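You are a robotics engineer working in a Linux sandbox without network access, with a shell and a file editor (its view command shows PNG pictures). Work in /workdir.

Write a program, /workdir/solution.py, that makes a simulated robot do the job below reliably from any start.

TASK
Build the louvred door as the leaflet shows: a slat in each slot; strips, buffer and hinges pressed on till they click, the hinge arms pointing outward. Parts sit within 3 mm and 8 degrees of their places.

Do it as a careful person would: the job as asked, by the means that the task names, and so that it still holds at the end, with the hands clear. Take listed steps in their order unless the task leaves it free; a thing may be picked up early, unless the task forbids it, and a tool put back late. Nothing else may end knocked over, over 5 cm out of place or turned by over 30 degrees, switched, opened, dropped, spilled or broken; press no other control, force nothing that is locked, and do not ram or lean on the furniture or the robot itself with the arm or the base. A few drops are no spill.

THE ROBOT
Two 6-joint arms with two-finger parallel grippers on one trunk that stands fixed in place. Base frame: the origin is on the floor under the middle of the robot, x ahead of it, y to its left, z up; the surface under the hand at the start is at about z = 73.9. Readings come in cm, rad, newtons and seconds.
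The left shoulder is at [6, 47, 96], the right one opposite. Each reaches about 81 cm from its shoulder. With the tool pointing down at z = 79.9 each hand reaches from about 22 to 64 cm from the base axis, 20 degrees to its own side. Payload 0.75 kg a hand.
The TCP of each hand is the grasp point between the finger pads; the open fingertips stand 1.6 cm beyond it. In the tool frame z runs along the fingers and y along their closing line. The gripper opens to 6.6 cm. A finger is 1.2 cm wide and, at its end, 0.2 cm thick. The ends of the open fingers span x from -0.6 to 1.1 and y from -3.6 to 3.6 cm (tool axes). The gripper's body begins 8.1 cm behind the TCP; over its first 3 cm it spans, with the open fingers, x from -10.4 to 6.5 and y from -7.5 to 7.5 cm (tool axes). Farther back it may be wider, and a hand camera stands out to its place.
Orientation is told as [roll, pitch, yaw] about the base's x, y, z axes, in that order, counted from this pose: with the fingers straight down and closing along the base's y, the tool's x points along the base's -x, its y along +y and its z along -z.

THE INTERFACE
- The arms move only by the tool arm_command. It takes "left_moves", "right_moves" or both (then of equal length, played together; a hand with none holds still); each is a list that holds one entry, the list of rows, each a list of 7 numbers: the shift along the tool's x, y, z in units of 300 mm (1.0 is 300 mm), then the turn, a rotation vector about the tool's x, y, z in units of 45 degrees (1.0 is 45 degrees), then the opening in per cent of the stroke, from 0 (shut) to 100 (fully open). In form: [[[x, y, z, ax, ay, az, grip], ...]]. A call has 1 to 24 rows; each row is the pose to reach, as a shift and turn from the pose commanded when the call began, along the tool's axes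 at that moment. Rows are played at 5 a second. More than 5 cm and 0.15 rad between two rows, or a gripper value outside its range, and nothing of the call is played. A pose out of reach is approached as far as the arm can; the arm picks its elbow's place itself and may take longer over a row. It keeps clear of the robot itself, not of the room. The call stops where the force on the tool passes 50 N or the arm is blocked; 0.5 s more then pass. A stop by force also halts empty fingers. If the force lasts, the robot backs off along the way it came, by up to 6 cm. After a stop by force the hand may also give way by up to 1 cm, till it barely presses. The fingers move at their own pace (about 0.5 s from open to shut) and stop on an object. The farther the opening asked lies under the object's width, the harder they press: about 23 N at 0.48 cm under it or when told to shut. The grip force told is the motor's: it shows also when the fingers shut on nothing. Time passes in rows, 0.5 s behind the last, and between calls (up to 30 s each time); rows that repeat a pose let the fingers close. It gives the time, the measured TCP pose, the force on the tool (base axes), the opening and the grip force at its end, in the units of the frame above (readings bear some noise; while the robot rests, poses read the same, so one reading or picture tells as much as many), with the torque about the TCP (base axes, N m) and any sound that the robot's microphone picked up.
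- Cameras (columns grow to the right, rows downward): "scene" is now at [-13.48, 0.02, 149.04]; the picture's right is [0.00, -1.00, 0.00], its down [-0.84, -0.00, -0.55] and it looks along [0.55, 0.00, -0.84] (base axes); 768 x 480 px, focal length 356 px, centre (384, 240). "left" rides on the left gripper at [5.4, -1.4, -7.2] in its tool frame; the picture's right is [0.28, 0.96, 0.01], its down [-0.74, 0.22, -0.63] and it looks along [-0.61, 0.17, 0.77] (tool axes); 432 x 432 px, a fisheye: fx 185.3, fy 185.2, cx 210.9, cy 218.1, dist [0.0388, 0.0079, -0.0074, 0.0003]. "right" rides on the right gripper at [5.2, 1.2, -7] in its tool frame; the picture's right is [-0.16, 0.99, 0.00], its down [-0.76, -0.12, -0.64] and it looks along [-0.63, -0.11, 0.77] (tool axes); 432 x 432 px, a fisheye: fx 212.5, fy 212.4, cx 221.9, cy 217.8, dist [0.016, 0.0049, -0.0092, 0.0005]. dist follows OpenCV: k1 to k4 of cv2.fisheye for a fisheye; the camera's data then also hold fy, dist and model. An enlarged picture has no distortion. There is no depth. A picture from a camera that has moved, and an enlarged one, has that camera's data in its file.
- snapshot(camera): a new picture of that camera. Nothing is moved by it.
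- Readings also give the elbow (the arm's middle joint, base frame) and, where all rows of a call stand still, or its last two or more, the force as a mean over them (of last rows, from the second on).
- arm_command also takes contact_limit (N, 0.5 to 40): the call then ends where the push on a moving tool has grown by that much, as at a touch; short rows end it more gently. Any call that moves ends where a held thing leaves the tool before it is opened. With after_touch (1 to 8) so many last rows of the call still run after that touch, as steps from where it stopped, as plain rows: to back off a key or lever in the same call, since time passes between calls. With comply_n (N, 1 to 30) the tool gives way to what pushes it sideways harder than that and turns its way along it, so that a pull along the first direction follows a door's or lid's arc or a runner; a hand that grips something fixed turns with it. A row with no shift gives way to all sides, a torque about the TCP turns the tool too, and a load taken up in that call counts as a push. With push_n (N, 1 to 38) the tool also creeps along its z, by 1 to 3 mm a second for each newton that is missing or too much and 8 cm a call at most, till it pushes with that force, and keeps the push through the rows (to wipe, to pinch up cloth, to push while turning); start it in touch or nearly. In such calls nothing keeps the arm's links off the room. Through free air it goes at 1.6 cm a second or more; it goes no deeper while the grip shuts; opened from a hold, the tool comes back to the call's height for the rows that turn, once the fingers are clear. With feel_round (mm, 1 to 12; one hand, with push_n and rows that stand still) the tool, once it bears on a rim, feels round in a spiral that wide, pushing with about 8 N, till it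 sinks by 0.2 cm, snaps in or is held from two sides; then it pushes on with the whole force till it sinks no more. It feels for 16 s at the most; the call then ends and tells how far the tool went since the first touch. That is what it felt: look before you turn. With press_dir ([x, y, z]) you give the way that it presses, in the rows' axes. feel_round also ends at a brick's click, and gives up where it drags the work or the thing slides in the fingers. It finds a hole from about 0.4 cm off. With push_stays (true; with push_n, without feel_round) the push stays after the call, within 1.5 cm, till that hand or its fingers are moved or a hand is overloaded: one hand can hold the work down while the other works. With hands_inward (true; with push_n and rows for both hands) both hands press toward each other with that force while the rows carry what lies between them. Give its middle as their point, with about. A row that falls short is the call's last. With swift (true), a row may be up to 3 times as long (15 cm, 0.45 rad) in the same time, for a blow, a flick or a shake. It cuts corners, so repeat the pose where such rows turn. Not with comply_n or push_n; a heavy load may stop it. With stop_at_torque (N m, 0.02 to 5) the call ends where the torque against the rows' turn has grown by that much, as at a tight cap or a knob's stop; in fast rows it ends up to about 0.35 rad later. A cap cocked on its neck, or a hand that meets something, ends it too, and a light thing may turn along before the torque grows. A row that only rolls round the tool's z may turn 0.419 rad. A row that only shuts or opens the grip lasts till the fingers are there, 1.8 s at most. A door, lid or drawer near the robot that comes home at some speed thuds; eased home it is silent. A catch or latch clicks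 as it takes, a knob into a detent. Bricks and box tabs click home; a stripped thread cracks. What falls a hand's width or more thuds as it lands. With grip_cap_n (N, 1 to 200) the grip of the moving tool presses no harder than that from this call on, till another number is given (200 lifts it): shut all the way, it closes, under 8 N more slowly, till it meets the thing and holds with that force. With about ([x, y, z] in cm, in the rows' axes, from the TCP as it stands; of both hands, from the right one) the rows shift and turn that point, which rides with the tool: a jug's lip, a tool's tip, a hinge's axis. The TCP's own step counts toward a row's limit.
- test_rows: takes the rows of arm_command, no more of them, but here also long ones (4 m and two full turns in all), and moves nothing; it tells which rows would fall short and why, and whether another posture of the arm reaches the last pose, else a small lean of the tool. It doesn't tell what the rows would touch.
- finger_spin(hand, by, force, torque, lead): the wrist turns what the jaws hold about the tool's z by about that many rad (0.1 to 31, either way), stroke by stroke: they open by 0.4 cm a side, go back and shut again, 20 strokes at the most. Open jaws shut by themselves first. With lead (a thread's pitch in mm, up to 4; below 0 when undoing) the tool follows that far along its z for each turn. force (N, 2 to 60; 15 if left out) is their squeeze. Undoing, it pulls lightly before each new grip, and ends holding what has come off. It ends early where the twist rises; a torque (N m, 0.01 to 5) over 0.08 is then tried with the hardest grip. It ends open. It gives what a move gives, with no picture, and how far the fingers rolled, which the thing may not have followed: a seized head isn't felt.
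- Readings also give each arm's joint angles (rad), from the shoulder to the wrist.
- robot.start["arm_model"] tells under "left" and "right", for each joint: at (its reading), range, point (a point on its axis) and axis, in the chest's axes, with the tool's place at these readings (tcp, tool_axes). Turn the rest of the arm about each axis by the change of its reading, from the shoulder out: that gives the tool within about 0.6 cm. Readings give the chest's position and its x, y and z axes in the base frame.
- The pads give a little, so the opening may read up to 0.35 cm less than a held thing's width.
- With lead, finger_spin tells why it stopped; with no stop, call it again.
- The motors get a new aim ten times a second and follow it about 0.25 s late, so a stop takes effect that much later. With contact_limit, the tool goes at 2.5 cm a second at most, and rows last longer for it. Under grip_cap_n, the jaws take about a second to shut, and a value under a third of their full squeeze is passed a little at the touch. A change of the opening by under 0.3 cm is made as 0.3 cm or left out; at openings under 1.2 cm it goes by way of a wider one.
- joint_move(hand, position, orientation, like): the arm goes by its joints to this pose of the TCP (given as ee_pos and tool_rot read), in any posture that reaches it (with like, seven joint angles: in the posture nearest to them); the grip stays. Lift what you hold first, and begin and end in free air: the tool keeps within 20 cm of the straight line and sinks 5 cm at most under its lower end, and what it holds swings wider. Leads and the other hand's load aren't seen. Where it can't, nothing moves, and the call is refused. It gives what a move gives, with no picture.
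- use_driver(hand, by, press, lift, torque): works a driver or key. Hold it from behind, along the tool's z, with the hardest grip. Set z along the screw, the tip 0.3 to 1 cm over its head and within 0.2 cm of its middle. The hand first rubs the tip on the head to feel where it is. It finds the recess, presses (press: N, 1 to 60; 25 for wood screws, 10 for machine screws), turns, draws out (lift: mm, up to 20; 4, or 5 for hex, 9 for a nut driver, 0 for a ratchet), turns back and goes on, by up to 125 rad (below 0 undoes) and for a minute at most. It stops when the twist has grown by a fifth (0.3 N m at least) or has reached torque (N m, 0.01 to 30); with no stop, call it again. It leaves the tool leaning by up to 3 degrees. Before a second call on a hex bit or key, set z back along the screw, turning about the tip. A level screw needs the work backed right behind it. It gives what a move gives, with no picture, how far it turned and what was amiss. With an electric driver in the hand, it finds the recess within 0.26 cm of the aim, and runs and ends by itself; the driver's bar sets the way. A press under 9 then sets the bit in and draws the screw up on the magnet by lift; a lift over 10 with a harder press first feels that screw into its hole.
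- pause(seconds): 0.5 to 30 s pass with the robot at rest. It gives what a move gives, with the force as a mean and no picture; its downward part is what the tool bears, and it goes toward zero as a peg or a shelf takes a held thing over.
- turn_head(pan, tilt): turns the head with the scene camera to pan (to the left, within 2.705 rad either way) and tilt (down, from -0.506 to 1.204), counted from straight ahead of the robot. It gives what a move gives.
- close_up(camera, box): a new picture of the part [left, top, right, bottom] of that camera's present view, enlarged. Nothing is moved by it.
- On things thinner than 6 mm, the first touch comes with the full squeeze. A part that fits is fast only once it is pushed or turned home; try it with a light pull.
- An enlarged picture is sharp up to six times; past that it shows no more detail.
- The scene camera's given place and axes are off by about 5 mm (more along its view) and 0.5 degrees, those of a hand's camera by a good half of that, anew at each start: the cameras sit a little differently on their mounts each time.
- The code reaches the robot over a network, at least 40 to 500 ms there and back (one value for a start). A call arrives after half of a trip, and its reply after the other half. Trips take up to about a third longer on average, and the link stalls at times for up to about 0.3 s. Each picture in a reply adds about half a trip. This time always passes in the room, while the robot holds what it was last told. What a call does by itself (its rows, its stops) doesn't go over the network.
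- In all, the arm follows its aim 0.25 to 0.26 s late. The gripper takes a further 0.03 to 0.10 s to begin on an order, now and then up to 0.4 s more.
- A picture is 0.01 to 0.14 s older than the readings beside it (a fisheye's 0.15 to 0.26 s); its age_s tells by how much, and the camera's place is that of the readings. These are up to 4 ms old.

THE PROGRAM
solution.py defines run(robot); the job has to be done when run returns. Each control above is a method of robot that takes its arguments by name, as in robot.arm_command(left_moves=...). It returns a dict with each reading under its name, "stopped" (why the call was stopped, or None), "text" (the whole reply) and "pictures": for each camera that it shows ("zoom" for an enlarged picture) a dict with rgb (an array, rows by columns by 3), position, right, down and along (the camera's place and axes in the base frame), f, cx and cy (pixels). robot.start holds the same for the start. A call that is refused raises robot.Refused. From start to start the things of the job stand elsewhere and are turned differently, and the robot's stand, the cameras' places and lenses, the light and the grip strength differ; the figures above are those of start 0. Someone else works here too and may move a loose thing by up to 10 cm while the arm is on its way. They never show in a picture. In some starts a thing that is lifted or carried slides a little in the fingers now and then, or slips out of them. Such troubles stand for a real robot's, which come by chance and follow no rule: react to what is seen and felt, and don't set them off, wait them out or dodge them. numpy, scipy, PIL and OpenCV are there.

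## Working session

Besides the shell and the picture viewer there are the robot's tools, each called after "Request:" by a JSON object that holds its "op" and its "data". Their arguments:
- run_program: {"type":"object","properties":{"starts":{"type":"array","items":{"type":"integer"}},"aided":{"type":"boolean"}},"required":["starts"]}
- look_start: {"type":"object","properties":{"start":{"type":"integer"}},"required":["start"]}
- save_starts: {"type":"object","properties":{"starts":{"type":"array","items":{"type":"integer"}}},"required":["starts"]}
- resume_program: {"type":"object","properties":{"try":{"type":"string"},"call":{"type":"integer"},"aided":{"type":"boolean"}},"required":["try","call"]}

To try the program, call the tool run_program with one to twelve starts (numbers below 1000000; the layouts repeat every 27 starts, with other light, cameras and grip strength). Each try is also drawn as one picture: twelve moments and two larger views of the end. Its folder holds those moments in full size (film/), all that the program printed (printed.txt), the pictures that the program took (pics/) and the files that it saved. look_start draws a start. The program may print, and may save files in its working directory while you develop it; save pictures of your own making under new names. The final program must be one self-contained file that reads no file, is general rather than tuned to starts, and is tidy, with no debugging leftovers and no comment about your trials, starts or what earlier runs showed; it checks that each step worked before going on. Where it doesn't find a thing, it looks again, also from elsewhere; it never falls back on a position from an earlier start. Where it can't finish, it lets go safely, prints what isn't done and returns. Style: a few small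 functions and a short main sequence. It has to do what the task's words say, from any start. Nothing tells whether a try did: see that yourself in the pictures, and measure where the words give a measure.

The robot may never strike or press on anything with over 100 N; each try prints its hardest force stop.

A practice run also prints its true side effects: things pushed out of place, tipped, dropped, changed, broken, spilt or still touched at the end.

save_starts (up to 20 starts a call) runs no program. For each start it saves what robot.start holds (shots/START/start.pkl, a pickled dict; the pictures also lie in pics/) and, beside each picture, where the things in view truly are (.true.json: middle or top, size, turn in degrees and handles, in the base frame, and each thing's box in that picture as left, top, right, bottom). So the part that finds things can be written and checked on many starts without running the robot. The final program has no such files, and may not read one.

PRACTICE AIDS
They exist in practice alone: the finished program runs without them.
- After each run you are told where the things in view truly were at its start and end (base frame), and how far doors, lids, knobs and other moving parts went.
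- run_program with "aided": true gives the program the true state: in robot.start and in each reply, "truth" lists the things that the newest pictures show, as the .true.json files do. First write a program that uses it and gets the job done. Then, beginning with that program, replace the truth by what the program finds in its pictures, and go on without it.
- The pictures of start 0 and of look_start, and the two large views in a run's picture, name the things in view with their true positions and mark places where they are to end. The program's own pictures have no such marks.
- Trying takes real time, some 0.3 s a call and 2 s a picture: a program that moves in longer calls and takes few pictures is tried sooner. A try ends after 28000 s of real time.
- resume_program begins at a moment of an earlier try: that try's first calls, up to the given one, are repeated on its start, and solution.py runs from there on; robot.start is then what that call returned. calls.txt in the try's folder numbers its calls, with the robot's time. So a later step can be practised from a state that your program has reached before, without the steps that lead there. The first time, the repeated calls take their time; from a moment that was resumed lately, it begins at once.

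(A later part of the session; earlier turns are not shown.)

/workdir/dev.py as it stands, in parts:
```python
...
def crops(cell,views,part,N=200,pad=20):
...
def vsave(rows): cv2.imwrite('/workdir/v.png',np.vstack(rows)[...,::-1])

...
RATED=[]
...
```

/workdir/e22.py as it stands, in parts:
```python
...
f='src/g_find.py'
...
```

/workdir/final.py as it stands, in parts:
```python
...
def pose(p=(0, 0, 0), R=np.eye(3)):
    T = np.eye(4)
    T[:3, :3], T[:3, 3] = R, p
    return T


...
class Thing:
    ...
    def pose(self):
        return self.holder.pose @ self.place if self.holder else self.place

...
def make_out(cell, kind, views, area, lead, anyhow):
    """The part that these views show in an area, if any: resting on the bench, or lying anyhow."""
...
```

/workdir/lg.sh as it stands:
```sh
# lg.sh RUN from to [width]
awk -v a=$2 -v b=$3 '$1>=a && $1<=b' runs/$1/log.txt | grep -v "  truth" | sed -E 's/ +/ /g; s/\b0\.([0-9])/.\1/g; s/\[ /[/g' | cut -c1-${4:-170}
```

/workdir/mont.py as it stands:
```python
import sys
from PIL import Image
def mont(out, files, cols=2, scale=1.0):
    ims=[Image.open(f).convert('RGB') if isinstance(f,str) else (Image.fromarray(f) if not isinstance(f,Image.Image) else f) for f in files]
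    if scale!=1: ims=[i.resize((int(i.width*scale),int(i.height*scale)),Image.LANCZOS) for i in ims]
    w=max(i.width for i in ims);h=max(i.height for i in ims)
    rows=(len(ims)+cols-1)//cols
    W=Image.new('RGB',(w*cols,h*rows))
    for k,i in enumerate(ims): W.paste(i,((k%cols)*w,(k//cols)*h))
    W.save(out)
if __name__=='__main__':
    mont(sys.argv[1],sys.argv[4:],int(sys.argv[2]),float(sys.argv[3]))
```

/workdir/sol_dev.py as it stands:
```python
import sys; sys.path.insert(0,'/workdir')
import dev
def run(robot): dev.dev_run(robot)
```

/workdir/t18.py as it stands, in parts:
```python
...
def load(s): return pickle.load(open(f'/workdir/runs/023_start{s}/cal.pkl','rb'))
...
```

```bash
cd /workdir && cat src/e_cell.py
```

```text
# ---------------------------------------------------------------- what is where

TABLE_HEIGHT = 73.9
WORK_AREA = np.array([(17, -66), (82, 66)])
SCENE_CAMERA_ERROR = np.array([0.5, 0.5, 0.9, 0.009, 0.009, 0.009])
MOUNT_ERROR = np.array([0.4, 0.4, 0.2, 0.005, 0.005, 0.005])
EYE_PLAY = np.repeat([0.08, 0.007], 3)
FRAME_PLAY = np.array([0.2, 0.2, 0.05, 0.002, 0.002, 0.01])
TOOL_DOWN = turn(Y * np.pi)


class Thing:
    """A shape somewhere: its place is in the base frame, or in that of its holder (an arm or the door frame)."""

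    def __init__(self, name, shape, place):
        self.name, self.shape, self.bulk, self.place = name, shape, shape.scaled(1, False), place
        self.kind = self.holder = self.grasp = self.width = None
        self.doubtful, self.likeness = False, 0.0

    @property
    def pose(self):
        return self.holder.pose @ self.place if self.holder else self.place

    @property
    def skin(self):
        return apply(self.pose, self.shape.skin)

    def taken(self, arm, grasp, width):
        self.name, self.holder, self.place, self.grasp, self.width = self.kind.name, arm, inv(grasp), grasp, width

    def nudged(self, step):
        """Its place after a step about its origin (base axes), or about the pinch point (tool axes) if held."""
        pivot = PINCH if self.holder else self.place[:3, 3]
        return pose(pivot) @ step @ pose(-pivot) @ self.place


def scene_of(things):
    return [(thing.bulk, thing.pose) for thing in things]


class Cell:
    """The robot and all that it knows of the bench."""

    def __init__(self, robot):
        self.robot = Controls(robot)
        self.arms = [Arm(self.robot, "left"), Arm(self.robot, "right")]
        self.scale, self.table, self.camera_fix = 1.0, TABLE_HEIGHT, np.eye(4)
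        self.overview, self.frame, self.kinds, self.parts, self.fixtures = None, None, {}, [], []
        self.leads, self.mishaps, self.drawn = [], 0, np.eye(4)
        trunk = Shape(1).box((-40, 18), (-65, 65), (77, 84.3))
        for arm in self.arms:
            trunk.box((-12, 15), arm.shoulder[1] + np.array([-9, 9]), (84, 99))
        self.trunk = Thing("trunk", trunk, pose())

    def other(self, arm):
        return self.arms[arm is self.arms[0]]

    def things(self):
        return [self.trunk] + [self.frame] * bool(self.frame) + self.parts + self.fixtures

    def held_by(self, *holders):
        return [part for part in self.parts if part.holder in holders]

    def bodies(self, *arms):
        """The grippers, then the links."""
        return ([(gripper_shape(round(arm.width, 1)), arm.hand) for arm in arms]
                + [(LINK, T) for arm in arms for T in arm.links(arm.q)[1:3]])

    def hand_view(self, arm):
        view = arm.view()
        view.bodies = self.bodies(*self.arms)
        return view

    def close_up(self, left, top, width):
        return self.robot.picture("scene", [round(v) for v in (left, top, left + width, top + width / 1.6)])

    def scene_view(self, picture):
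        view = View(picture)
        view.eye, view.bodies = self.camera_fix @ view.told, self.bodies(*self.arms)
        view.bench = (self.overview or view).bench
        return view

    def zoom(self, points):
        """An enlarged scene picture that holds these points."""
        uv = self.overview.pixels(points)
        half = np.array([1.6, 1]) * np.clip((np.ptp(uv, axis=0) / [1.6, 1]).max() / 2 + 4, 40, 240)
        middle = np.clip((uv.min(0) + uv.max(0)) / 2, half, self.overview.size - half)
        return self.scene_view(self.close_up(*middle - half, 2 * half[0]))

    def panorama(self):
        """The whole work area, put together from enlarged scene pictures."""
        uv = self.overview.pixels(rectangle(*WORK_AREA.T, self.table))
        width = 8 * min(np.ceil(np.ptp(uv[:, 0]) / 24), self.overview.size[0] // 24)
        whole = np.array([3 * width, 2 * width / 1.6])
        left, top = np.round(np.clip((uv.min(0) + uv.max(0) - whole) / 2 - [0, 25], 0, self.overview.size - whole))
        tiles = [[self.close_up(left + i * width, top + j * width / 1.6, width) for i in range(3)] for j in range(2)]
        return self.scene_view({**tiles[0][0], "rgb": np.vstack([np.hstack([t["rgb"] for t in row]) for row in tiles])})

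    def fit(self, loose, views, live=True):
        """A fit of the loose things, each with its sigma, and of the hands: as they are now if live, else one for each view."""
        def scenes(x):
            steps = [untwist(v) for v in x.reshape(-1, 6)]
            moved = {key: T @ step for (key, T), step in zip({**wrists, **eyes}.items(), steps[len(loose):])}
            world = [(thing.shape, moved.get(thing.holder, np.eye(4)) @ thing.nudged(step))
                     for thing, step in zip(loose, steps)]
            world += [(gripper_shape(round(arm.width, 1)), moved[arm]) for arm in wrists] + still
            backs = [inv(moved[view.arm] @ view.arm.mount if view.arm in wrists else moved.get(view, view.eye)) for view in views]
            return [[(shape, back @ T) for shape, T in world + view.bodies[len(wrists):]] for view, back in zip(views, backs)]

        wrists = {arm: arm.fk(arm.q) for arm in self.arms if live}
        eyes = {view: view.eye for view in views if view.arm and not live}
        still = scene_of(thing for thing in self.things() if thing not in loose)
        return Fit(views, scenes, np.concatenate([*loose.values()] + [HAND_PLAY] * len(wrists) + [EYE_PLAY] * len(eyes)))

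    def accept(self, loose, fit):
        steps = [untwist(v) for v in fit.x.reshape(-1, 6)]
        for thing, step in zip(loose, steps):
            thing.place = thing.nudged(step)
        for arm, step in zip(self.arms, steps[len(loose):]):
            arm.trim = step

    def varied(self, costs):
        """Costs with a share of chance that grows with each mishap, so that another way is tried."""
        return costs + RANDOM.exponential(2 * self.mishaps, np.shape(costs)[-1])

    def room(self, arm, shape, poses, but=()):
        """The room that a shape moved by this arm has at each of these poses."""
        others = scene_of(thing for thing in self.things() if thing.holder is not arm and thing not in but)
        points = apply(poses, shape.skin)
        least = points[..., 2].min(1) - min([self.table] + [thing.skin[:, 2].min() for thing in but])
        for other, T in others + self.bodies(self.other(arm)):
            corners = apply(T, other.skin)
            near = np.maximum(points.min(1) - corners.max(0), corners.min(0) - points.max(1)).max(1) < least.clip(0, 8)
            if near.any():
                least[near] = np.minimum(least[near], gap(other, shape, inv(T) @ poses[near]))
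        return least

    def hand_room(self, arm, hands):
        """The same for the gripper as it is, with what it holds, and for the forearm."""
        forearms = np.array([arm.links(q)[2] for q in arm.ik(hands)]).reshape(-1, 4, 4)
        moved = [(gripper_shape(round(arm.width, 1)), hands), (LINK, forearms)]
        moved += [(part.bulk, hands @ part.place) for part in self.held_by(arm)]
        return np.min([self.room(arm, shape, poses) for shape, poses in moved], 0)


def travel(cell, arm, goal):
    """Takes the hand to a pose on a way through free air, by detours where it needs them."""
    def raised(q, by, chance=0.0):
        q = q + np.array([0, -1, 0.3, 0, 0.5, 0]) * by + RANDOM.normal(0, chance, 6)
        return np.clip(q, *(JOINT_RANGE + arm.offset + [[0.03], [-0.03]]))

    def lack(path):
        legs = [np.linspace(a, b, int(np.abs(b - a).max() / 0.07) + 2) for a, b in zip([start] + path, path)]
        hands = np.array([arm.fk(q) for q in np.concatenate(legs)])
        room = cell.hand_room(arm, hands)
        wanted = [room[i] - 0.3 + 0.2 * size(hands[:, :3, 3] - hands[i, :3, 3]) for i in (0, -1)]
        return max(0, np.max(np.min(wanted, 0).clip(None, 4) - room))

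    start, end = arm.q, arm.ik(goal)
    ways = [[end]] + [[raised(start, a), raised(end, b), end] for a, b in ((0, 0.15), (0.15, 0), (0.15, 0.15), (0.3, 0.3))]
    for _ in range(250):
        out, home = (raised(q, RANDOM.uniform(0, 0.2), RANDOM.choice([0, 0.15])) for q in (start, end))
        ways.append([out, raised((start + end) / 2, 0.3, 0.3), home, end])
    tried = []
    for path in ways:
        tried.append(lack(path))
        if min(tried) <= max(0, len(tried) - 25) / 150:
            log("   way", len(tried), min(tried)) if len(tried) > 25 else None
            return arm.play(ways[np.argmin(tried)])
    raise Failed(f"the {arm.name} arm has no free way")


def park(cell, *arms):
    for arm in arms:
        goal = shift(24, 54 * arm.side, 110) @ TOOL_DOWN
        if size(arm.ik(goal) - arm.q) > 0.2:
            travel(cell, arm, goal)


def vantages(cell, arm, point, distance, tilt=0.35, count=300):
    """Hand poses in free air from which the hand's camera sees a point."""
    hands = []
    for _ in range(count):
        R = turn([*RANDOM.normal(0, tilt, 2), 0]) @ turn(Z * RANDOM.uniform(-np.pi, np.pi)) @ TOOL_DOWN
        ray = unit(np.array([RANDOM.uniform(-0.45, 0), RANDOM.uniform(-0.3, 0.3), 1]))
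        hands.append(pose(point) @ R @ pose(-arm.mount[:3, 3] - ray * distance * RANDOM.uniform(1, 1.5)))
    hands = np.array(hands)
    hands = hands[arm.margin(hands) > 0.12]
    return hands[cell.hand_room(arm, hands) > 5]


def tour(cell, arm):
    """Pictures of the frame from postures that differ much, and the joint angles of each."""
    hands, views, postures = vantages(cell, arm, cell.frame.pose[:3, 3] + 6 * arm.side * Y, 20), [], []
    for _ in range(min(6, len(hands))):
        apart = np.min([size(arm.ik(hands) - q) for q in postures] + [np.full(len(hands), 1.3)], 0)
        travel(cell, arm, hands[np.argmax(apart - 0.2 * size(arm.ik(hands) - arm.q))])
        views.append(arm.view())
        postures.append(arm.read)
    park(cell, arm)
    return views, postures


def find_mount(arm, views):
    """Finds how the hand's camera sits, from the outline of the open fingers."""
    def fit_from(first):
        return Fit(views, lambda x: [[(fingers, inv(first @ untwist(x)))]] * len(views), MOUNT_ERROR).search().refine()

    fingers, firsts = gripper_shape(STROKE, False), [arm.mount @ shift(z=z) for z in np.linspace(-1.6, 1.6, 9)]
    fit, first = max(((fit_from(first), first) for first in firsts), key=lambda pair: pair[0].match(0))
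    log("mount", fit.match(0), twist(inv(arm.mount) @ first @ untwist(fit.x)))
    arm.mount = first @ untwist(fit.x)


def calibrate(cell):
    """Finds the joints' offsets, the scene camera's true place and the kit's size from views of the frame."""
    def frame_at(x):
        return pose(x[18:21]) @ cell.frame.place @ turn(Z * x[21]) @ scaling(cell.scale + x[22])

    def camera_fix(x):
        return cell.overview.told @ untwist(x[12:18]) @ inv(cell.overview.told)

    def learn(view, read=None):
        def scenes(step):
            x, arm = mean + step[:23], view.arm
            if not arm:
                return [[(FRAME, inv(camera_fix(x) @ view.told) @ frame_at(x))]]
            hand = arm.fk(read + x[6 * cell.arms.index(arm):][:6]) @ untwist(step[23:])
            return [[(FRAME, inv(hand @ arm.mount) @ frame_at(x)), (gripper_shape(STROKE), inv(arm.mount))]]

        fit = Fit([view], scenes, block_diag(spread, np.diag(HAND_PLAY ** 2))).search().refine()
        log("learn", view.arm and view.arm.name, fit.match(0), len(fit.hits))
        if fit.match(0) > 0.55:
            mean[:], spread[:] = mean + fit.x[:23], fit.spread[:23, :23]
        return fit.match(0)

    mean = np.zeros(23)
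    spread = np.diag(np.r_[JOINT_OFFSET, JOINT_OFFSET, SCENE_CAMERA_ERROR, 1.5, 1.2, 1.2, 0.015, 0.025] ** 2)
    before = learn(cell.zoom(cell.frame.skin))
    tours = [tour(cell, arm) for arm in cell.arms]
    if learn(cell.zoom(cell.frame.skin)) < max(0.55, 0.85 * before):
        raise Failed("the door frame has been moved")
    for arm, (views, postures) in zip(cell.arms, tours):
        find_mount(arm, views[::2])
        if sum(learn(*shot) > 0.55 for shot in zip(views, postures)) < 4:
            raise Failed(f"the {arm.name} camera does not make out the door frame")
    cell.arms[0].offset, cell.arms[1].offset = mean[:6], mean[6:12]
    cell.camera_fix, place = camera_fix(mean), frame_at(mean)
    cell.overview.eye = cell.camera_fix @ cell.overview.told
    cell.scale += mean[22]
    cell.frame = Thing("frame", FRAME.scaled(cell.scale), place @ scaling(1 / cell.scale))
    cell.table = place[2, 3] - FRAME_HEIGHT * cell.scale
    log("calibrated", mean, cell.scale, cell.table, twist(cell.frame.place))
```

```bash
cd /workdir && cp -r src bak/src_039 && cp sol_dev.py solution.py
```

```text
(no output)
```

Request:
{"op": "run_program", "data": {"starts": [199,200,201,202,203,204,205,206,207,208], "aided": true}}

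```text
start 199: the program ran to its end; ended at 1307 s after 789 calls; force stops 0; side effects: lv strip0 was dropped, not set down; picture: runs/039_start199/film.png
truly, at the start (base frame, cm): door frame middle [42.2, 2.1, 76.5], turned -88.0 degrees; louvre slat middle [36.7, 46.5, 76.7], turned 167.0 degrees; louvre slat middle [37.2, 43.1, 76.7], turned 168.0 degrees; louvre slat middle [36.6, 40.1, 76.7], turned 168.0 degrees; louvre slat middle [35.9, 37.0, 76.7], turned 168.0 degrees; louvre slat middle [35.2, 34.0, 76.7], turned 168.0 degrees; louvre slat middle [34.5, 30.9, 76.7], turned 168.0 degrees; louvre slat middle [33.8, 27.9, 76.7], turned 168.0 degrees; louvre slat middle [33.1, 24.8, 76.7], turned 168.0 degrees; cover strip middle [49.7, -22.8, 75.0], turned -177.0 degrees; cover strip middle [47.9, -28.3, 75.0], turned 10.0 degrees; door hinge middle [66.8, -39.1, 76.3], turned -117.0 degrees; door hinge middle [27.9, -23.5, 76.3], turned 104.0 degrees; door buffer middle [58.8, -3.7, 75.0], turned -95.0 degrees; slat rack middle [35.5, 35.5, 75.2], turned -103.0 degrees; leaflet middle [72.4, 6.1, 87.2], turned -83.0 degrees
truly, at the end (base frame, cm): door frame middle [42.2, 2.1, 76.5], turned -88.0 degrees; louvre slat middle [41.8, 13.0, 76.1], turned -88.0 degrees; louvre slat middle [42.0, 9.9, 76.1], turned 92.0 degrees; louvre slat middle [42.0, 6.8, 76.1], turned 92.0 degrees; louvre slat middle [42.1, 3.6, 76.1], turned 92.0 degrees; louvre slat middle [42.3, 0.5, 76.1], turned 92.0 degrees; louvre slat middle [42.3, -2.6, 76.1], turned 92.0 degrees; louvre slat middle [42.5, -5.7, 76.1], turned 92.0 degrees; louvre slat middle [42.6, -8.9, 76.1], turned 92.0 degrees; cover strip middle [57.2, -22.1, 75.0],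 turned -179.0 degrees; cover strip middle [47.9, -28.3, 75.0], turned 10.0 degrees; door hinge middle [66.8, -39.1, 76.3], turned -117.0 degrees; door hinge middle [27.9, -23.5, 76.3], turned 104.0 degrees; door buffer middle [58.8, -3.7, 75.0], turned -95.0 degrees; cupboard top middle [34.9, 65.9, 77.4], turned -175.0 degrees; board rest middle [34.8, 61.6, 74.8], turned -83.0 degrees
640 F strip is not where it should be
672 F right arm stopped: stopped in row 7 (rig
692 F and can get at the strip
708 F and can get at the strip
724 F and can get at the strip
741 F and can get at the strip
756 F and can get at the strip
772 F and can get at the strip
789 F and can get at the strip
Stopped: no hand can get at the strip.
Not done: 2 x strip, 2 x hinge, 1 x buffer
real 1285 cpu 215

start 200: the program ran to its end; ended at 1580 s after 1045 calls; force stops 0; side effects: none; picture: runs/039_start200/film.png
truly, at the start (base frame, cm): door frame middle [40.0, 1.6, 75.6], turned -93.0 degrees; louvre slat middle [43.0, 47.3, 75.8], turned 67.0 degrees; louvre slat middle [41.9, 44.5, 75.8], turned 67.0 degrees; louvre slat middle [40.7, 41.8, 75.8], turned 67.0 degrees; louvre slat middle [39.5, 39.0, 75.8], turned 67.0 degrees; louvre slat middle [38.4, 36.3, 75.8], turned 67.0 degrees; louvre slat middle [37.2, 33.5, 75.8], turned 67.0 degrees; louvre slat middle [36.0, 30.7, 75.8], turned 67.0 degrees; louvre slat middle [34.9, 28.0, 75.8], turned 67.0 degrees; cover strip middle [44.7, -19.4, 74.2], turned 2.0 degrees; cover strip middle [51.6, -24.4, 74.2], turned -176.0 degrees; door hinge middle [37.4, -38.5, 75.4], turned -63.0 degrees; door hinge middle [63.3, -35.1, 75.4], turned -147.0 degrees; door buffer middle [24.5, -21.9, 74.2],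 turned -125.0 degrees; slat rack middle [39.0, 37.6, 74.4], turned -113.0 degrees; hinge holder middle [39.7, -32.8, 74.2], turned -90.0 degrees
truly, at the end (base frame, cm): door frame middle [40.0, 1.7, 75.6], turned -93.0 degrees; louvre slat middle [40.5, 12.1, 75.2], turned -93.0 degrees; louvre slat middle [40.4, 9.1, 75.2], turned 87.0 degrees; louvre slat middle [40.1, 6.2, 75.2], turned 87.0 degrees; louvre slat middle [40.1, 3.2, 75.2], turned 87.0 degrees; louvre slat middle [39.9, 0.2, 75.2], turned 87.0 degrees; louvre slat middle [39.8, -2.8, 75.2], turned 87.0 degrees; louvre slat middle [39.6, -5.8, 75.2], turned 87.0 degrees; louvre slat middle [39.5, -8.8, 75.2], turned 87.0 degrees; cover strip middle [32.2, 2.1, 77.6], turned 87.0 degrees; cover strip middle [47.8, 1.3, 77.6], turned -93.0 degrees; door hinge middle [52.5, 11.6, 77.7], turned -93.0 degrees; door hinge middle [51.4, -9.4, 77.7], turned -93.0 degrees; door buffer middle [29.7, 2.2, 77.1], turned 93.0 degrees; slat rack middle [39.0, 37.7, 74.4], turned -113.0 degrees; cupboard top middle [41.1, 70.6, 76.6], turned 173.0 degrees
994 F buffer is not where it should be
The door is built.
real 1469 cpu 165

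start 201: the program ran to its end; ended at 1537 s after 947 calls; force stops 0; side effects: none; picture: runs/039_start201/film.png
truly, at the start (base frame, cm): door frame middle [48.0, 3.8, 76.6], turned 178.0 degrees; louvre slat middle [48.6, 50.4, 76.8], turned 97.0 degrees; louvre slat middle [48.6, 47.2, 76.8], turned 97.0 degrees; louvre slat middle [48.5, 44.0, 76.8], turned 97.0 degrees; louvre slat middle [48.5, 40.8, 76.8], turned 97.0 degrees; louvre slat middle [48.5, 37.6, 76.8], turned 97.0 degrees; louvre slat middle [48.4, 34.5, 76.8], turned 97.0 degrees; louvre slat middle [48.4, 31.3, 76.8], turned 97.0 degrees; louvre slat middle [48.3, 28.1, 76.8], turned 97.0 degrees; cover strip middle [70.3, -20.3, 75.1], turned 89.0 degrees; cover strip middle [51.0, -23.4, 75.1], turned 3.0 degrees; door hinge middle [34.7, -30.0, 75.8], turned 12.0 degrees; door hinge middle [44.8, -42.6, 76.5], turned -1.0 degrees; door buffer middle [54.3, -16.1, 75.1], turned -109.0 degrees; hinge holder middle [52.0, -33.7, 75.2], turned -83.0 degrees; slat rack middle [48.5, 39.2, 75.3], turned -91.0 degrees
truly, at the end (base frame, cm): door frame middle [47.6, 6.2, 76.6], turned 167.0 degrees; louvre slat middle [58.4, 3.7, 76.2], turned 167.0 degrees; louvre slat middle [55.4, 4.5, 76.2], turned 167.0 degrees; louvre slat middle [52.3, 5.2, 76.2], turned 167.0 degrees; louvre slat middle [49.2, 5.9, 76.2], turned 167.0 degrees; louvre slat middle [46.1, 6.6, 76.2], turned 167.0 degrees; louvre slat middle [43.0, 7.4, 76.2], turned 167.0 degrees; louvre slat middle [39.9, 8.1, 76.2], turned 167.0 degrees; louvre slat middle [36.8, 8.7, 76.2], turned 167.0 degrees; cover strip middle [45.8, -1.8, 78.7], turned -13.0 degrees; cover strip middle [49.5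, 14.3, 78.7], turned 167.0 degrees; door hinge middle [55.6, -8.7, 78.9], turned 167.0 degrees; door hinge middle [33.9, -3.6, 78.9], turned 167.0 degrees; door buffer middle [50.1, 16.8, 78.3], turned -37.0 degrees; cupboard top middle [39.2, 67.5, 77.5], turned -177.0 degrees; board rest middle [40.1, 64.2, 75.0], turned -84.0 degrees
The door is built.
real 1431 cpu 167

start 202: the program ran to its end; ended at 1733 s after 1128 calls; force stops 0; side effects: none; picture: runs/039_start202/film.png
truly, at the start (base frame, cm): door frame middle [39.4, -11.1, 76.4], turned -89.0 degrees; louvre slat middle [31.2, 36.5, 76.6], turned 101.0 degrees; louvre slat middle [31.8, 33.5, 76.6], turned 101.0 degrees; louvre slat middle [32.4, 30.4, 76.6], turned 101.0 degrees; louvre slat middle [33.0, 27.4, 76.6], turned 101.0 degrees; louvre slat middle [33.6, 24.3, 76.6], turned 101.0 degrees; louvre slat middle [34.2, 21.3, 76.6], turned 101.0 degrees; louvre slat middle [34.8, 18.2, 76.6], turned 101.0 degrees; louvre slat middle [35.4, 15.2, 76.6], turned 101.0 degrees; cover strip middle [40.8, -34.2, 74.9], turned 11.0 degrees; cover strip middle [42.1, -40.1, 74.9], turned 8.0 degrees; door hinge middle [49.0, -55.9, 76.2], turned 4.0 degrees; door hinge middle [67.9, -34.5, 76.2], turned -106.0 degrees; door buffer middle [70.5, -27.2, 74.9], turned -73.0 degrees; slat rack middle [33.3, 25.9, 75.1], turned -79.0 degrees; hinge holder middle [41.7, -47.6, 75.0], turned -86.0 degrees
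truly, at the end (base frame, cm): door frame middle [39.6, -10.9, 76.4], turned -89.0 degrees; louvre slat middle [39.4, -0.1, 75.9], turned 91.0 degrees; louvre slat middle [39.4, -3.2, 75.9], turned 91.0 degrees; louvre slat middle [39.5, -6.3, 75.9], turned 91.0 degrees; louvre slat middle [39.6, -9.4, 75.9], turned 91.0 degrees; louvre slat middle [39.6, -12.5, 75.9], turned 91.0 degrees; louvre slat middle [39.7, -15.6, 75.9], turned 91.0 degrees; louvre slat middle [39.8, -18.7, 75.9], turned 91.0 degrees; louvre slat middle [39.9, -21.9, 75.9], turned 91.0 degrees; cover strip middle [31.6, -11.1, 78.4], turned 91.0 degrees; cover strip middle [47.7, -10.7, 78.4], turned -88.0 degrees; door hinge middle [52.3, -21.5, 78.6], turned -88.0 degrees; door hinge middle [51.8, 0.2, 78.6], turned -90.0 degrees; door buffer middle [29.0, -11.2, 78.0], turned -111.0 degrees; corner post middle [26.6, 69.0, 81.8], turned -79.0 degrees; corner post middle [32.5, 70.1, 81.8], turned -79.0 degrees
The door is built.
real 1613 cpu 168

start 203: the program ran to its end; ended at 1305 s after 905 calls; force stops 0; side effects: none; picture: runs/039_start203/film.png
truly, at the start (base frame, cm): door frame middle [40.7, 7.0, 77.1], turned 174.0 degrees; louvre slat middle [49.5, 44.6, 77.3], turned 85.0 degrees; louvre slat middle [49.2, 41.4, 77.3], turned 85.0 degrees; louvre slat middle [48.9, 38.2, 77.3], turned 85.0 degrees; louvre slat middle [48.6, 35.1, 77.3], turned 85.0 degrees; louvre slat middle [48.3, 31.9, 77.3], turned 85.0 degrees; louvre slat middle [48.0, 28.8, 77.3], turned 85.0 degrees; louvre slat middle [47.7, 25.6, 77.3], turned 85.0 degrees; louvre slat middle [47.5, 22.4, 77.3], turned 85.0 degrees; cover strip middle [62.1, -9.9, 75.6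], turned 85.0 degrees; cover strip middle [41.1, -18.7, 75.6], turned -18.0 degrees; door hinge middle [60.1, -32.8, 76.9], turned -94.0 degrees; door hinge middle [63.6, -42.0, 76.9], turned -54.0 degrees; door buffer middle [28.1, -24.1, 75.6], turned 135.0 degrees; hinge holder middle [40.7, -33.9, 75.6], turned 84.0 degrees; slat rack middle [48.5, 33.5, 75.8], turned -95.0 degrees
truly, at the end (base frame, cm): door frame middle [43.4, 6.3, 77.1], turned 173.0 degrees; louvre slat middle [54.4, 5.0, 76.6], turned 173.0 degrees; louvre slat middle [51.2, 5.5, 76.6], turned 173.0 degrees; louvre slat middle [48.1, 5.8, 76.6], turned 173.0 degrees; louvre slat middle [44.9, 6.2, 76.6], turned 173.0 degrees; louvre slat middle [41.8, 6.6, 76.6], turned 173.0 degrees; louvre slat middle [38.6, 6.9, 76.6], turned 173.0 degrees; louvre slat middle [35.5, 7.3, 76.6], turned 173.0 degrees; louvre slat middle [32.3, 7.6, 76.6], turned 173.0 degrees; cover strip middle [44.3, 14.5, 79.2], turned 173.0 degrees; cover strip middle [42.4, -1.9, 79.2], turned -7.0 degrees; door hinge middle [53.0, -7.5, 79.3], turned 174.0 degrees; door hinge middle [30.9, -5.0, 79.3], turned 174.0 degrees; door buffer middle [44.6, 17.1, 78.7], turned -71.0 degrees; plinth clip middle [40.8, -70.8, 76.9], turned -96.0 degrees; hinge holder middle [40.7, -33.9, 75.6], turned 84.0 degrees
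The door is built.
real 1348 cpu 214

start 204: the program ran to its end; ended at 1366 s after 1006 calls; force stops 0; side effects: none; picture: runs/039_start204/film.png
truly, at the start (base frame, cm): door frame middle [43.6, 1.0, 75.2], turned -172.0 degrees; louvre slat middle [48.1, 45.5, 75.4], turned 0.0 degrees; louvre slat middle [48.1, 42.6, 75.4], turned 0.0 degrees; louvre slat middle [48.1, 39.7, 75.4], turned 0.0 degrees; louvre slat middle [48.1, 36.8, 75.4], turned 0.0 degrees; louvre slat middle [48.1, 33.9, 75.4], turned 0.0 degrees; louvre slat middle [48.1, 31.0, 75.4], turned 0.0 degrees; louvre slat middle [48.1, 28.1, 75.4], turned 0.0 degrees; louvre slat middle [48.2, 25.2, 75.4], turned 0.0 degrees; cover strip middle [43.2, -19.3, 73.8], turned 5.0 degrees; cover strip middle [48.7, -26.2, 73.8], turned 3.0 degrees; door hinge middle [25.5, -34.9, 74.4], turned 43.0 degrees; door hinge middle [41.1, -44.1, 75.0], turned 121.0 degrees; slat rack middle [48.1, 35.3, 74.0], turned -90.0 degrees; hinge holder middle [42.9, -33.6, 73.9], turned -93.0 degrees
truly, at the end (base frame, cm): door frame middle [44.4, 0.3, 75.2], turned -172.0 degrees; louvre slat middle [54.5, 1.6, 74.8], turned -172.0 degrees; louvre slat middle [51.6, 1.3, 74.8], turned -172.0 degrees; louvre slat middle [48.7, 0.9, 74.8], turned -172.0 degrees; louvre slat middle [45.8, 0.5, 74.8], turned -172.0 degrees; louvre slat middle [43.0, 0.1, 74.8], turned -172.0 degrees; louvre slat middle [40.1, -0.2, 74.8], turned -172.0 degrees; louvre slat middle [37.2, -0.6, 74.8], turned -172.0 degrees; louvre slat middle [34.4, -1.0, 74.8], turned -172.0 degrees; cover strip middle [43.4, 7.8, 77.1], turned 8.0 degrees; cover strip middle [45.5, -7.2, 77.1], turned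 8.0 degrees; door hinge middle [56.0, -9.8, 77.3], turned -172.0 degrees; door hinge middle [36.0, -12.5, 77.3], turned -172.0 degrees; door buffer middle [43.1, 10.1, 76.7], turned -63.0 degrees; plinth clip middle [41.2, -71.5, 75.2], turned -96.0 degrees
The door is built.
real 1372 cpu 167

start 205: the program ran to its end; ended at 1583 s after 1076 calls; force stops 0; side effects: none; picture: runs/039_start205/film.png
truly, at the start (base frame, cm): door frame middle [41.1, 10.6, 75.8], turned -84.0 degrees; louvre slat middle [32.6, 53.8, 76.0], turned 96.0 degrees; louvre slat middle [34.2, 51.3, 76.0], turned 96.0 degrees; louvre slat middle [35.7, 48.7, 76.0], turned 96.0 degrees; louvre slat middle [37.2, 46.2, 76.0], turned 96.0 degrees; louvre slat middle [38.7, 43.6, 76.0], turned 96.0 degrees; louvre slat middle [40.2, 41.1, 76.0], turned 96.0 degrees; louvre slat middle [41.7, 38.5, 76.0], turned 96.0 degrees; louvre slat middle [43.3, 36.0, 76.0], turned 96.0 degrees; cover strip middle [47.1, -9.4, 74.5], turned 7.0 degrees; cover strip middle [47.3, -16.7, 74.5], turned 3.0 degrees; door hinge middle [69.5, -27.9, 75.7], turned 129.0 degrees; door hinge middle [36.3, -33.9, 75.0], turned 109.0 degrees; door buffer middle [52.3, -34.6, 74.4], turned 62.0 degrees; slat rack middle [37.9, 44.9, 74.6], turned -59.0 degrees; leaflet middle [70.9, 25.0, 86.8], turned -94.0 degrees
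truly, at the end (base frame, cm): door frame middle [41.1, 10.7, 75.8], turned -84.0 degrees; louvre slat middle [40.0, 21.0, 75.5], turned -84.0 degrees; louvre slat middle [40.2, 18.0, 75.5], turned -84.0 degrees; louvre slat middle [40.6, 15.0, 75.5], turned -84.0 degrees; louvre slat middle [40.9, 12.1, 75.5], turned -84.0 degrees; louvre slat middle [41.2, 9.1, 75.5], turned 96.0 degrees; louvre slat middle [41.6, 6.2, 75.5], turned 96.0 degrees; louvre slat middle [41.9, 3.2, 75.5], turned 96.0 degrees; louvre slat middle [42.3, 0.3, 75.5], turned 96.0 degrees; cover strip middle [33.4, 9.8, 77.8], turned 97.0 degrees; cover strip middle [48.8, 11.5, 77.8], turned 96.0 degrees; door hinge middle [54.0, 1.6, 78.0], turned -84.0 degrees; door hinge middle [51.7, 22.3, 78.0], turned -83.0 degrees; door buffer middle [31.0, 9.5, 77.4], turned -110.0 degrees; slat rack middle [37.9, 44.9, 74.6], turned -59.0 degrees; cupboard top middle [36.7, 75.6, 76.9], turned -174.0 degrees
962 F buffer is not where it should be
The door is built.
real 1432 cpu 166

start 206: the program ran to its end; ended at 1873 s after 1141 calls; force stops 0; side effects: none; picture: runs/039_start206/film.png
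truly, at the start (base frame, cm): door frame middle [44.2, 2.8, 75.5], turned -96.0 degrees; louvre slat middle [42.3, 47.5, 75.7], turned 157.0 degrees; louvre slat middle [41.5, 44.6, 75.7], turned 157.0 degrees; louvre slat middle [40.4, 42.0, 75.7], turned 157.0 degrees; louvre slat middle [39.3, 39.3, 75.7], turned 157.0 degrees; louvre slat middle [38.1, 36.7, 75.7], turned 157.0 degrees; louvre slat middle [37.0, 34.0, 75.7], turned 157.0 degrees; louvre slat middle [35.8, 31.3, 75.7], turned 157.0 degrees; louvre slat middle [34.7, 28.7, 75.7], turned 157.0 degrees; cover strip middle [41.1, -18.5, 74.2], turned 1.0 degrees; cover strip middle [39.5, -22.4, 74.2], turned -178.0 degrees; door hinge middle [35.5, -40.5, 75.4], turned -120.0 degrees; door hinge middle [66.5, -31.3, 75.4], turned 41.0 degrees; door buffer middle [57.4, -13.4, 74.2], turned -116.0 degrees; slat rack middle [38.7, 38.0, 74.4], turned -113.0 degrees; hinge holder middle [38.4, -31.9, 74.2], turned -95.0 degrees
truly, at the end (base frame, cm): door frame middle [44.7, 3.5, 75.5], turned -96.0 degrees; louvre slat middle [45.7, 13.6, 75.2], turned 84.0 degrees; louvre slat middle [45.4, 10.7, 75.2], turned 84.0 degrees; louvre slat middle [45.0, 7.8, 75.2], turned 84.0 degrees; louvre slat middle [44.7, 5.0, 75.2], turned 84.0 degrees; louvre slat middle [44.4, 2.1, 75.2], turned 84.0 degrees; louvre slat middle [44.3, -0.8, 75.2], turned 84.0 degrees; louvre slat middle [43.9, -3.7, 75.2], turned 84.0 degrees; louvre slat middle [43.7, -6.6, 75.2], turned 84.0 degrees; cover strip middle [37.2, 4.3, 77.5], turned 84.0 degrees; cover strip middle [52.2, 2.8, 77.5], turned -96.0 degrees; door hinge middle [55.1, -7.7, 77.6], turned -96.0 degrees; door hinge middle [57.2, 12.5, 77.6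], turned -95.0 degrees; door buffer middle [34.8, 4.5, 77.0], turned -19.0 degrees; plinth clip middle [39.4, -68.6, 75.7], turned -95.0 degrees; slat rack middle [38.7, 38.0, 74.4], turned -113.0 degrees
749 F right arm stopped: stopped in row 9 (rig
The door is built.
real 1746 cpu 185

start 207: the program ran to its end; ended at 1577 s after 1036 calls; force stops 0; side effects: none; picture: runs/039_start207/film.png
truly, at the start (base frame, cm): door frame middle [39.5, -8.0, 75.3], turned -19.0 degrees; louvre slat middle [52.3, 31.9, 75.5], turned 68.0 degrees; louvre slat middle [51.1, 29.1, 75.5], turned 68.0 degrees; louvre slat middle [50.0, 26.2, 75.5], turned 68.0 degrees; louvre slat middle [48.9, 23.4, 75.5], turned 68.0 degrees; louvre slat middle [47.7, 20.5, 75.5], turned 68.0 degrees; louvre slat middle [46.6, 17.7, 75.5], turned 68.0 degrees; louvre slat middle [45.4, 14.8, 75.5], turned 68.0 degrees; louvre slat middle [44.3, 12.0, 75.5], turned 68.0 degrees; cover strip middle [31.5, -34.2, 73.9], turned -10.0 degrees; cover strip middle [35.1, -41.1, 73.9], turned -9.0 degrees; door hinge middle [55.7, -50.7, 74.4], turned 5.0 degrees; door hinge middle [26.7, -25.8, 74.4], turned -85.0 degrees; door buffer middle [38.7, -58.2, 73.9], turned -171.0 degrees; slat rack middle [48.3, 22.0, 74.1], turned -112.0 degrees; hinge holder middle [31.2, -47.3, 73.9], turned -100.0 degrees
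truly, at the end (base frame, cm): door frame middle [40.3, -10.6, 75.3], turned -31.0 degrees; louvre slat middle [31.1, -5.1, 74.9], turned 149.0 degrees; louvre slat middle [33.8, -6.6, 74.9], turned 149.0 degrees; louvre slat middle [36.4, -8.2, 74.9], turned 149.0 degrees; louvre slat middle [39.0, -9.8, 74.9], turned 149.0 degrees; louvre slat middle [41.6, -11.5, 74.9], turned 149.0 degrees; louvre slat middle [44.3, -13.0, 74.9], turned 149.0 degrees; louvre slat middle [46.9, -14.6, 74.9], turned 149.0 degrees; louvre slat middle [49.4, -16.2, 74.9], turned 149.0 degrees; cover strip middle [36.1, -17.4, 77.4], turned 149.0 degrees; cover strip middle [44.4, -3.8, 77.4], turned 149.0 degrees; door hinge middle [55.8, -5.8, 77.5], turned -31.0 degrees; door hinge middle [37.4, 5.4, 77.5], turned -31.0 degrees; door buffer middle [34.8, -19.6, 76.9], turned -86.0 degrees; corner post middle [40.9, 69.4, 81.1], turned -105.0 degrees; hinge holder middle [31.2, -47.3, 73.9], turned -100.0 degrees
The door is built.
real 1512 cpu 156

start 208: the program ran to its end; ended at 1252 s after 821 calls; force stops 0; side effects: none; picture: runs/039_start208/film.png
truly, at the start (base frame, cm): door frame middle [43.0, -6.7, 75.9], turned 161.0 degrees; louvre slat middle [42.8, 35.7, 76.1], turned 82.0 degrees; louvre slat middle [41.7, 33.0, 76.1], turned 82.0 degrees; louvre slat middle [40.5, 30.3, 76.1], turned 82.0 degrees; louvre slat middle [39.3, 27.6, 76.1], turned 82.0 degrees; louvre slat middle [38.1, 24.9, 76.1], turned 82.0 degrees; louvre slat middle [37.0, 22.2, 76.1], turned 82.0 degrees; louvre slat middle [35.8, 19.5, 76.1], turned 82.0 degrees; louvre slat middle [34.6, 16.9, 76.1], turned 82.0 degrees; cover strip middle [40.4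, -56.1, 74.6], turned -21.0 degrees; cover strip middle [50.9, -39.0, 74.6], turned 177.0 degrees; door hinge middle [37.6, -45.9, 76.4], turned -100.0 degrees; door hinge middle [29.8, -27.5, 75.8], turned -174.0 degrees; door buffer middle [54.0, -30.2, 74.6], turned -106.0 degrees; slat rack middle [38.7, 26.3, 74.8], turned -114.0 degrees; hinge holder middle [33.1, -45.1, 74.6], turned -100.0 degrees
truly, at the end (base frame, cm): door frame middle [43.0, -6.7, 75.9], turned 162.0 degrees; louvre slat middle [52.7, -9.9, 75.6], turned 162.0 degrees; louvre slat middle [49.9, -9.0, 75.6], turned 162.0 degrees; louvre slat middle [47.2, -8.0, 75.6], turned 162.0 degrees; louvre slat middle [44.4, -7.1, 75.6], turned 162.0 degrees; louvre slat middle [41.6, -6.2, 75.6], turned 162.0 degrees; louvre slat middle [38.8, -5.3, 75.6], turned 162.0 degrees; louvre slat middle [36.0, -4.3, 75.6], turned 162.0 degrees; louvre slat middle [33.2, -3.4, 75.6], turned 162.0 degrees; cover strip middle [40.6, -13.9, 77.9], turned -18.0 degrees; cover strip middle [45.4, 0.6, 77.9], turned -18.0 degrees; door hinge middle [29.6, -14.6, 78.1], turned 162.0 degrees; door hinge middle [49.1, -21.0, 78.1], turned 162.0 degrees; door buffer middle [46.2, 2.9, 77.5], turned -118.0 degrees; hinge holder middle [33.1, -45.1, 74.6], turned -100.0 degrees; corner post middle [40.9, 74.7, 81.8], turned -97.0 degrees
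The door is built.
real 1205 cpu 146
```

```bash
cd /workdir && cp final.py solution.py; sh lg.sh 039_start199 600 730 200; ls runs/039_start199 | awk '/0(6[2-9]|70)/' | tr '\n' ' '
```

```text
 601 err 4.49 [.162 -.059 -.305 -.002 .004 -.004] .94
 606 look hover [.85] 72/81 91/114 45/48 w79 | 125/146 326/388 57/62 w83 like .44 [.01 -.01 -.01 0. 0. 0. ] [0. -0. -0. 0. -0. -0.]
 606 misfit 4.95 .13 [.059 -.103 4.895 -.007 .004 .004]
 607 err 4.04 [-.119 -.035 .113 .005 -.005 .002] .97
 608 rel 3.49 [-.077 -.006 3.484 .002 -.002 .002] [10.4 -20. -6.5]
 609 rel 3.04 [.001 -.03 2.981 .003 -.006 .002] [10.9 -20.8 -6.5]
 610 rel 2.59 [-.008 -.027 2.592 .002 -.004 .002] [10.8 -21. -7.2]
 611 rel 2.14 [.004 -.012 2.063 .002 -.006 .003] [10.2 -20.5 -6.6]
 616 look in [.78] 63/73 32/54 33/37 w62 | 97/116 326/381 87/93 w83 like .42 [-.02 -.04 -.16 -.01 .02 -0. ] [-0. .01 -.02 -0. 0. 0. ]
 616 misfit 2.43 .08 [-.02 .046 2.284 -.017 .001 .002]
 616 depth [1.3 1.6]
 624 look seated [.87] 72/76 29/42 30/31 w68 | 145/170 387/464 74/79 w83 like .4 [-.03 -.07 .01 .01 -.01 -0. ] [-.01 -.01 .02 0. -0. -0. ]
 624 misfit .07 .1 [-.053 .036 .022 -.007 -.006 .002]
 624 ===== strip 8
 635 find strip 1 ['*81', '81', '81', '81'] [49.4 -22.8 74.5]
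 635 pick right w1.5 at [0. 0. 1.1] z[0. .3 -1. ] x[-0. -1. -.3] 1.59 0 [0. 0. 0.]
 640 look pick [.44] 123/210 56/195 w18 like .19 [.07 .5 .08 0. -0. 0. ]
 640 FAILED the strip is not where it should be
 649 frame [.29, .3, .7, .88, .89] 1.04 [42.046 2.076 77.964 0. 0. -1.533]
 649 find [] 0 []
 649 find strip 4 ['*92', '*86', '49', '46', '54', '53', '52'] [47.6 -28.3 74.4] [59.4 -21.9 74.4]
 649 find hinge 4 ['*71', '71', '*67', '42', '42', '42', '39'] [64.9 -38.4 75.6] [29.4 -23. 75.6]
 649 find buffer 3 ['*36', '35', '*34', '33', '33', '31'] [58.1 -3.7 75.3] [67.9 -6.2 75.3]
 649 find holder 1 ['*78', '60', '59', '55'] [43.6 -39.3 78.1]
 657 find strip 1 ['*85', '85', '85', '84'] [59.4 -21.9 74.4]
 657 pick right w1.5 at [0. 0. 1.1] z[0. -.3 -1. ] x[-0. -1. .3] 2.7 0 [0. 0. 0.]
 662 look pick [.79] 205/282 178/202 w72 like .92 [-.06 0. -.02 .01 .01 -0. ]
 666 err 0 [-.188 .039 .152 -.002 -.004 .001] 1.16
 667 closed 1.56 1.5
 671 look lifted [.73] 133/198 127/155 w67 like .65 [.17 .06 -.23 0. .02 -0. ]
 671 bring .96 6.71 0
 672 TEXT ['heard: thud', 'stopped in row 7 (right hand): the held thing left the tool; the commanded pose is now the measured one'] ['heard']
 672 FAILED the right arm stopped: stopped in row 7 (right hand): the held thing left the tool; the commanded pose is now the measured one
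 683 frame [.32, .49, .69, .89] 1.04 [42.046 2.075 77.964 0. 0. -1.533]
 683 find [] 0 []
 683 find strip 4 ['*92', '*83', '54', '49', '57', '53', '50'] [47.6 -28.3 74.4] [56.9 -23. 75.3]
 683 find hinge 4 ['*72', '72', '*66', '43', '43', '40', '38'] [64.3 -38.1 76.1] [29.1 -22.9 76.1]
 683 find buffer 3 ['*36', '*33', '32', '31', '30', '27'] [58.2 -3.7 75.3] [67.7 -3.9 75.3]
 683 find holder 1 ['*78', '60', '59', '58'] [43.6 -39.3 78.1]
 691 find strip 1 ['*71', '71', '71', '71'] [56.8 -22.9 75.4]
 691 pick left w1.5 at [0. 2.6 1.2] z[0. -.8 -.6] x[-0. -.6 .8] inf 0 [0. 0. 0.]
 692 pick left w3.1 at [-15.6 0. -.5] z[0. .3 -1. ] x[-0. 1. .3] .61 0 [0. 0. 0.]
 692 pick right w3.1 at [15.6 0. -.5] z[0. .5 -.9] x[-0. -.9 -.5] 1.61 0 [0. 0. 0.]
 692 pick left w1.5 at [0. 2.6 1.2] z[0. -.8 -.6] x[-0. -.6 .8] inf 0 [0. 0. 0.]
 692 pick left w1.5 at [0. 2.6 1.2] z[0. -.8 -.6] x[-0. -.6 .8] inf 0 [0. 0. 0.]
 692 pick left w1.5 at [0. 2.6 1.2] z[0. -.8 -.6] x[-0. -.6 .8] inf 0 [0. 0. 0.]
 692 pick left w1.5 at [0. 2.6 1.2] z[0. -.8 -.6] x[-0. -.6 .8] inf 0 [0. 0. 0.]
 692 pick left w1.5 at [0. 2.6 1.2] z[0. -.8 -.6] x[-0. -.6 .8] inf 0 [0. 0. 0.]
 692 pick left w1.5 at [0. 2.6 1.2] z[0. -.8 -.6] x[-0. -.6 .8] inf 0 [0. 0. 0.]
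 692 make room inf [inf inf inf inf inf inf]
 692 pick left w1.5 at [0. 2.6 1.2] z[0. -.8 -.6] x[-0. -.6 .8] inf 0 [0. 0. 0.]
 692 FAILED no hand can get at the strip
 699 frame [.3, .43, .69, .88] 1.04 [42.046 2.076 77.963 0. 0. -1.533]
 699 find [] 0 []
 699 find strip 4 ['*91', '*82', '54', '49', '56', '52', '41'] [47.6 -28.3 74.4] [56.9 -23. 75.3]
 699 find hinge 4 ['*72', '72', '*68', '44', '43', '41', '41'] [64.9 -38.3 75.6] [29.4 -23. 75.6]
 699 find buffer 3 ['*36', '32', '32', '32', '30', '27'] [58.2 -3.7 75.3]
 699 find holder 1 ['*79', '61', '59', '*59'] [43.6 -39.3 78.1] [76.2 -20.3 75.3]
 707 find strip 1 ['*75', '75', '75', '75'] [56.9 -22.9 75.3]
 707 pick left w1.5 at [0. 2.6 1.2] z[0. -.8 -.6] x[-0. -.6 .8] inf 0 [0. 0. 0.]
 708 pick left w3.1 at [-15.6 0. -.5] z[0. -.3 -1. ] x[-0. 1. -.3] .67 0 [0. 0. 0.]
 708 pick right w3.1 at [15.6 0. -.5] z[0. 0. -1.] x[-0. -1. -0.] 1.14 0 [0. 0. 0.]
 708 pick left w1.5 at [0. 2.6 1.2] z[0. -.8 -.6] x[-0. -.6 .8] inf 0 [0. 0. 0.]
 708 pick left w1.5 at [0. 2.6 1.2] z[0. -.8 -.6] x[-0. -.6 .8] inf 0 [0. 0. 0.]
 708 pick left w1.5 at [0. 2.6 1.2] z[0. -.8 -.6] x[-0. -.6 .8] inf 0 [0. 0. 0.]
 708 pick left w1.5 at [0. 2.6 1.2] z[0. -.8 -.6] x[-0. -.6 .8] inf 0 [0. 0. 0.]
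 708 pick left w1.5 at [0. 2.6 1.2] z[0. -.8 -.6] x[-0. -.6 .8] inf 0 [0. 0. 0.]
 708 pick left w1.5 at [0. 2.6 1.2] z[0. -.8 -.6] x[-0. -.6 .8] inf 0 [0. 0. 0.]
 708 make room inf [inf inf inf inf inf inf]
 708 pick left w1.5 at [0. 2.6 1.2] z[0. -.8 -.6] x[-0. -.6 .8] inf 0 [0. 0. 0.]
 708 FAILED no hand can get at the strip
 715 frame [.26, .43, .69, .89] 1.04 [42.047 2.076 77.963 0. 0. -1.533]
 715 find [] 0 []
 715 find strip 4 ['*92', '*83', '55', '58', '49', '51', '51'] [47.6 -28.3 74.4] [56.9 -23. 75.3]
 715 find hinge 4 ['*71', '70', '*67', '42', '42', '41', '41'] [64.9 -38.4 75.6] [29.4 -23. 75.6]
 715 find buffer 3 ['*36', '*35', '31', '27', '27', '25'] [58.2 -3.7 75.2] [67.5 -2.8 75.3]
 715 find holder 1 ['*78', '61', '60', '52'] [43.6 -39.3 78.1]
 723 find strip 1 ['*72', '70', '70', '70'] [56.7 -22.9 75.4]
 723 pick left w1.5 at [0. 2.6 1.2] z[0. -.8 -.6] x[-0. -.6 .8] inf 0 [0. 0. 0.]
 724 pick left w3.1 at [-15.6 0. -.5] z[0. -.5 -.9] x[-0. -.9 .5] 1.61 0 [0. 0. 0.]
 724 pick right w3.1 at [15.6 0. -.5] z[0. .5 -.9] x[-0. .9 .5] 3.52 0 [0. 0. 0.]
 724 pick left w1.5 at [0. 2.6 1.2] z[0. -.8 -.6] x[-0. -.6 .8] inf 0 [0. 0. 0.]
 724 pick left w1.5 at [0. 2.6 1.2] z[0. -.8 -.6] x[-0. -.6 .8] inf 0 [0. 0. 0.]
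 724 pick left w1.5 at [0. 2.6 1.2] z[0. -.8 -.6] x[-0. -.6 .8] inf 0 [0. 0. 0.]
 724 pick left w1.5 at [0. 2.6 1.2] z[0. -.8 -.6] x[-0. -.6 .8] inf 0 [0. 0. 0.]
 724 pick left w1.5 at [0. 2.6 1.2] z[0. -.8 -.6] x[-0. -.6 .8] inf 0 [0. 0. 0.]
 724 pick left w1.5 at [0. 2.6 1.2] z[0. -.8 -.6] x[-0. -.6 .8] inf 0 [0. 0. 0.]
 724 make room inf [inf inf inf inf inf inf]
 724 pick left w1.5 at [0. 2.6 1.2] z[0. -.8 -.6] x[-0. -.6 .8] inf 0 [0. 0. 0.]
 724 FAILED no hand can get at the strip
f0062_pick.jpg f0624_seated.jpg f0635_about.jpg f0640_pick.jpg f0649_survey.jpg f0657_about.jpg f0662_pick.jpg f0671_lifted.jpg f0683_survey.jpg f0691_about.jpg f0699_survey.jpg f0707_about.jpg k0635_about.pkl k0640_bad.pkl k0657_about.pkl k0691_about.pkl k0707_about.pkl 
```

```bash
cd /workdir && cat > t74.py <<'E'
from dev import *
import dev
rows=[]
cell,views,name,area,lead=pickle.load(open('runs/039_start199/k0691_about.pkl','rb'))
print([t for t in cell.truth if 'strip' in t['name']], cell.table)
RATED.clear(); f=make_out(cell,cell.kinds[name],views,area,lead,False)
print([(round(float(s),2),t.pose[:3,3].round(1),t.pose[2,:3].round(2)) for s,t in RATED[:40:2]])
vsave([crops(cell,views,f[0],330)])
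E
python t74.py
```

```text
[{'name': 'cover strip', 'centre': [57.2, -22.1, 75.0], 'size': [31.9, 1.7, 1.7], 'yaw': -179.0, 'tilt': 96, 'foot_top_z': [74.1, 75.9]}, {'name': 'cover strip', 'centre': [47.9, -28.3, 75.0], 'size': [31.9, 1.7, 1.7], 'yaw': 10.0, 'tilt': 0, 'foot_top_z': [74.2, 75.8]}] 74.43047323500654
   0 find strip 1 ['*71', '71', '71', '71'] [ 56.8 -22.9  75.4]
[(0.71, array([ 56.8, -22.9,  75.4]), array([-0.99,  0.  , -0.13])), (0.71, array([ 56.8, -22.9,  75.4]), array([-0.99,  0.  , -0.13])), (0.53, array([ 56.8, -22.3,  74.4]), array([ 0.19, -0.  ,  0.98])), (0.57, array([ 57.1, -22.1,  76.1]), array([ 0.03,  0.01, -1.  ])), (0.56, array([ 54.1, -22.1,  76. ]), array([-0.03, -0.  , -1.  ])), (0.47, array([ 54.1, -22.9,  75.4]), array([-0.99,  0.  , -0.13])), (0.44, array([ 59.6, -21.4,  75.3]), array([-1.  , -0.  ,  0.07])), (0.5, array([ 59.6, -22.1,  76.1]), array([-0.03, -0.  , -1.  ])), (0.42, array([ 54.1, -21.4,  75.3]), array([-1.  , -0.01,  0.05])), (0.48, array([ 61.9, -22.1,  75.9]), array([ 0.23,  0.  , -0.97])), (0.4, array([ 59.5, -21.5,  75.4]), array([-0.99,  0.  , -0.12])), (0.39, array([ 59.1, -22.2,  74.8]), array([-0.03, -0.01,  1.  ])), (0.43, array([ 63.2, -22.1,  76. ]), array([ 0.03,  0.  , -1.  ])), (0.18, array([ 83.7, -13.6,  75.3]), array([-1.  ,  0.02, -0.05])), (0.13, array([ 83.4, -16.7,  75.2]), array([-1.  ,  0.02,  0.  ])), (0.07, array([ 42. , -27.9,  75.2]), array([-1.  , -0.01,  0.  ]))]
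```

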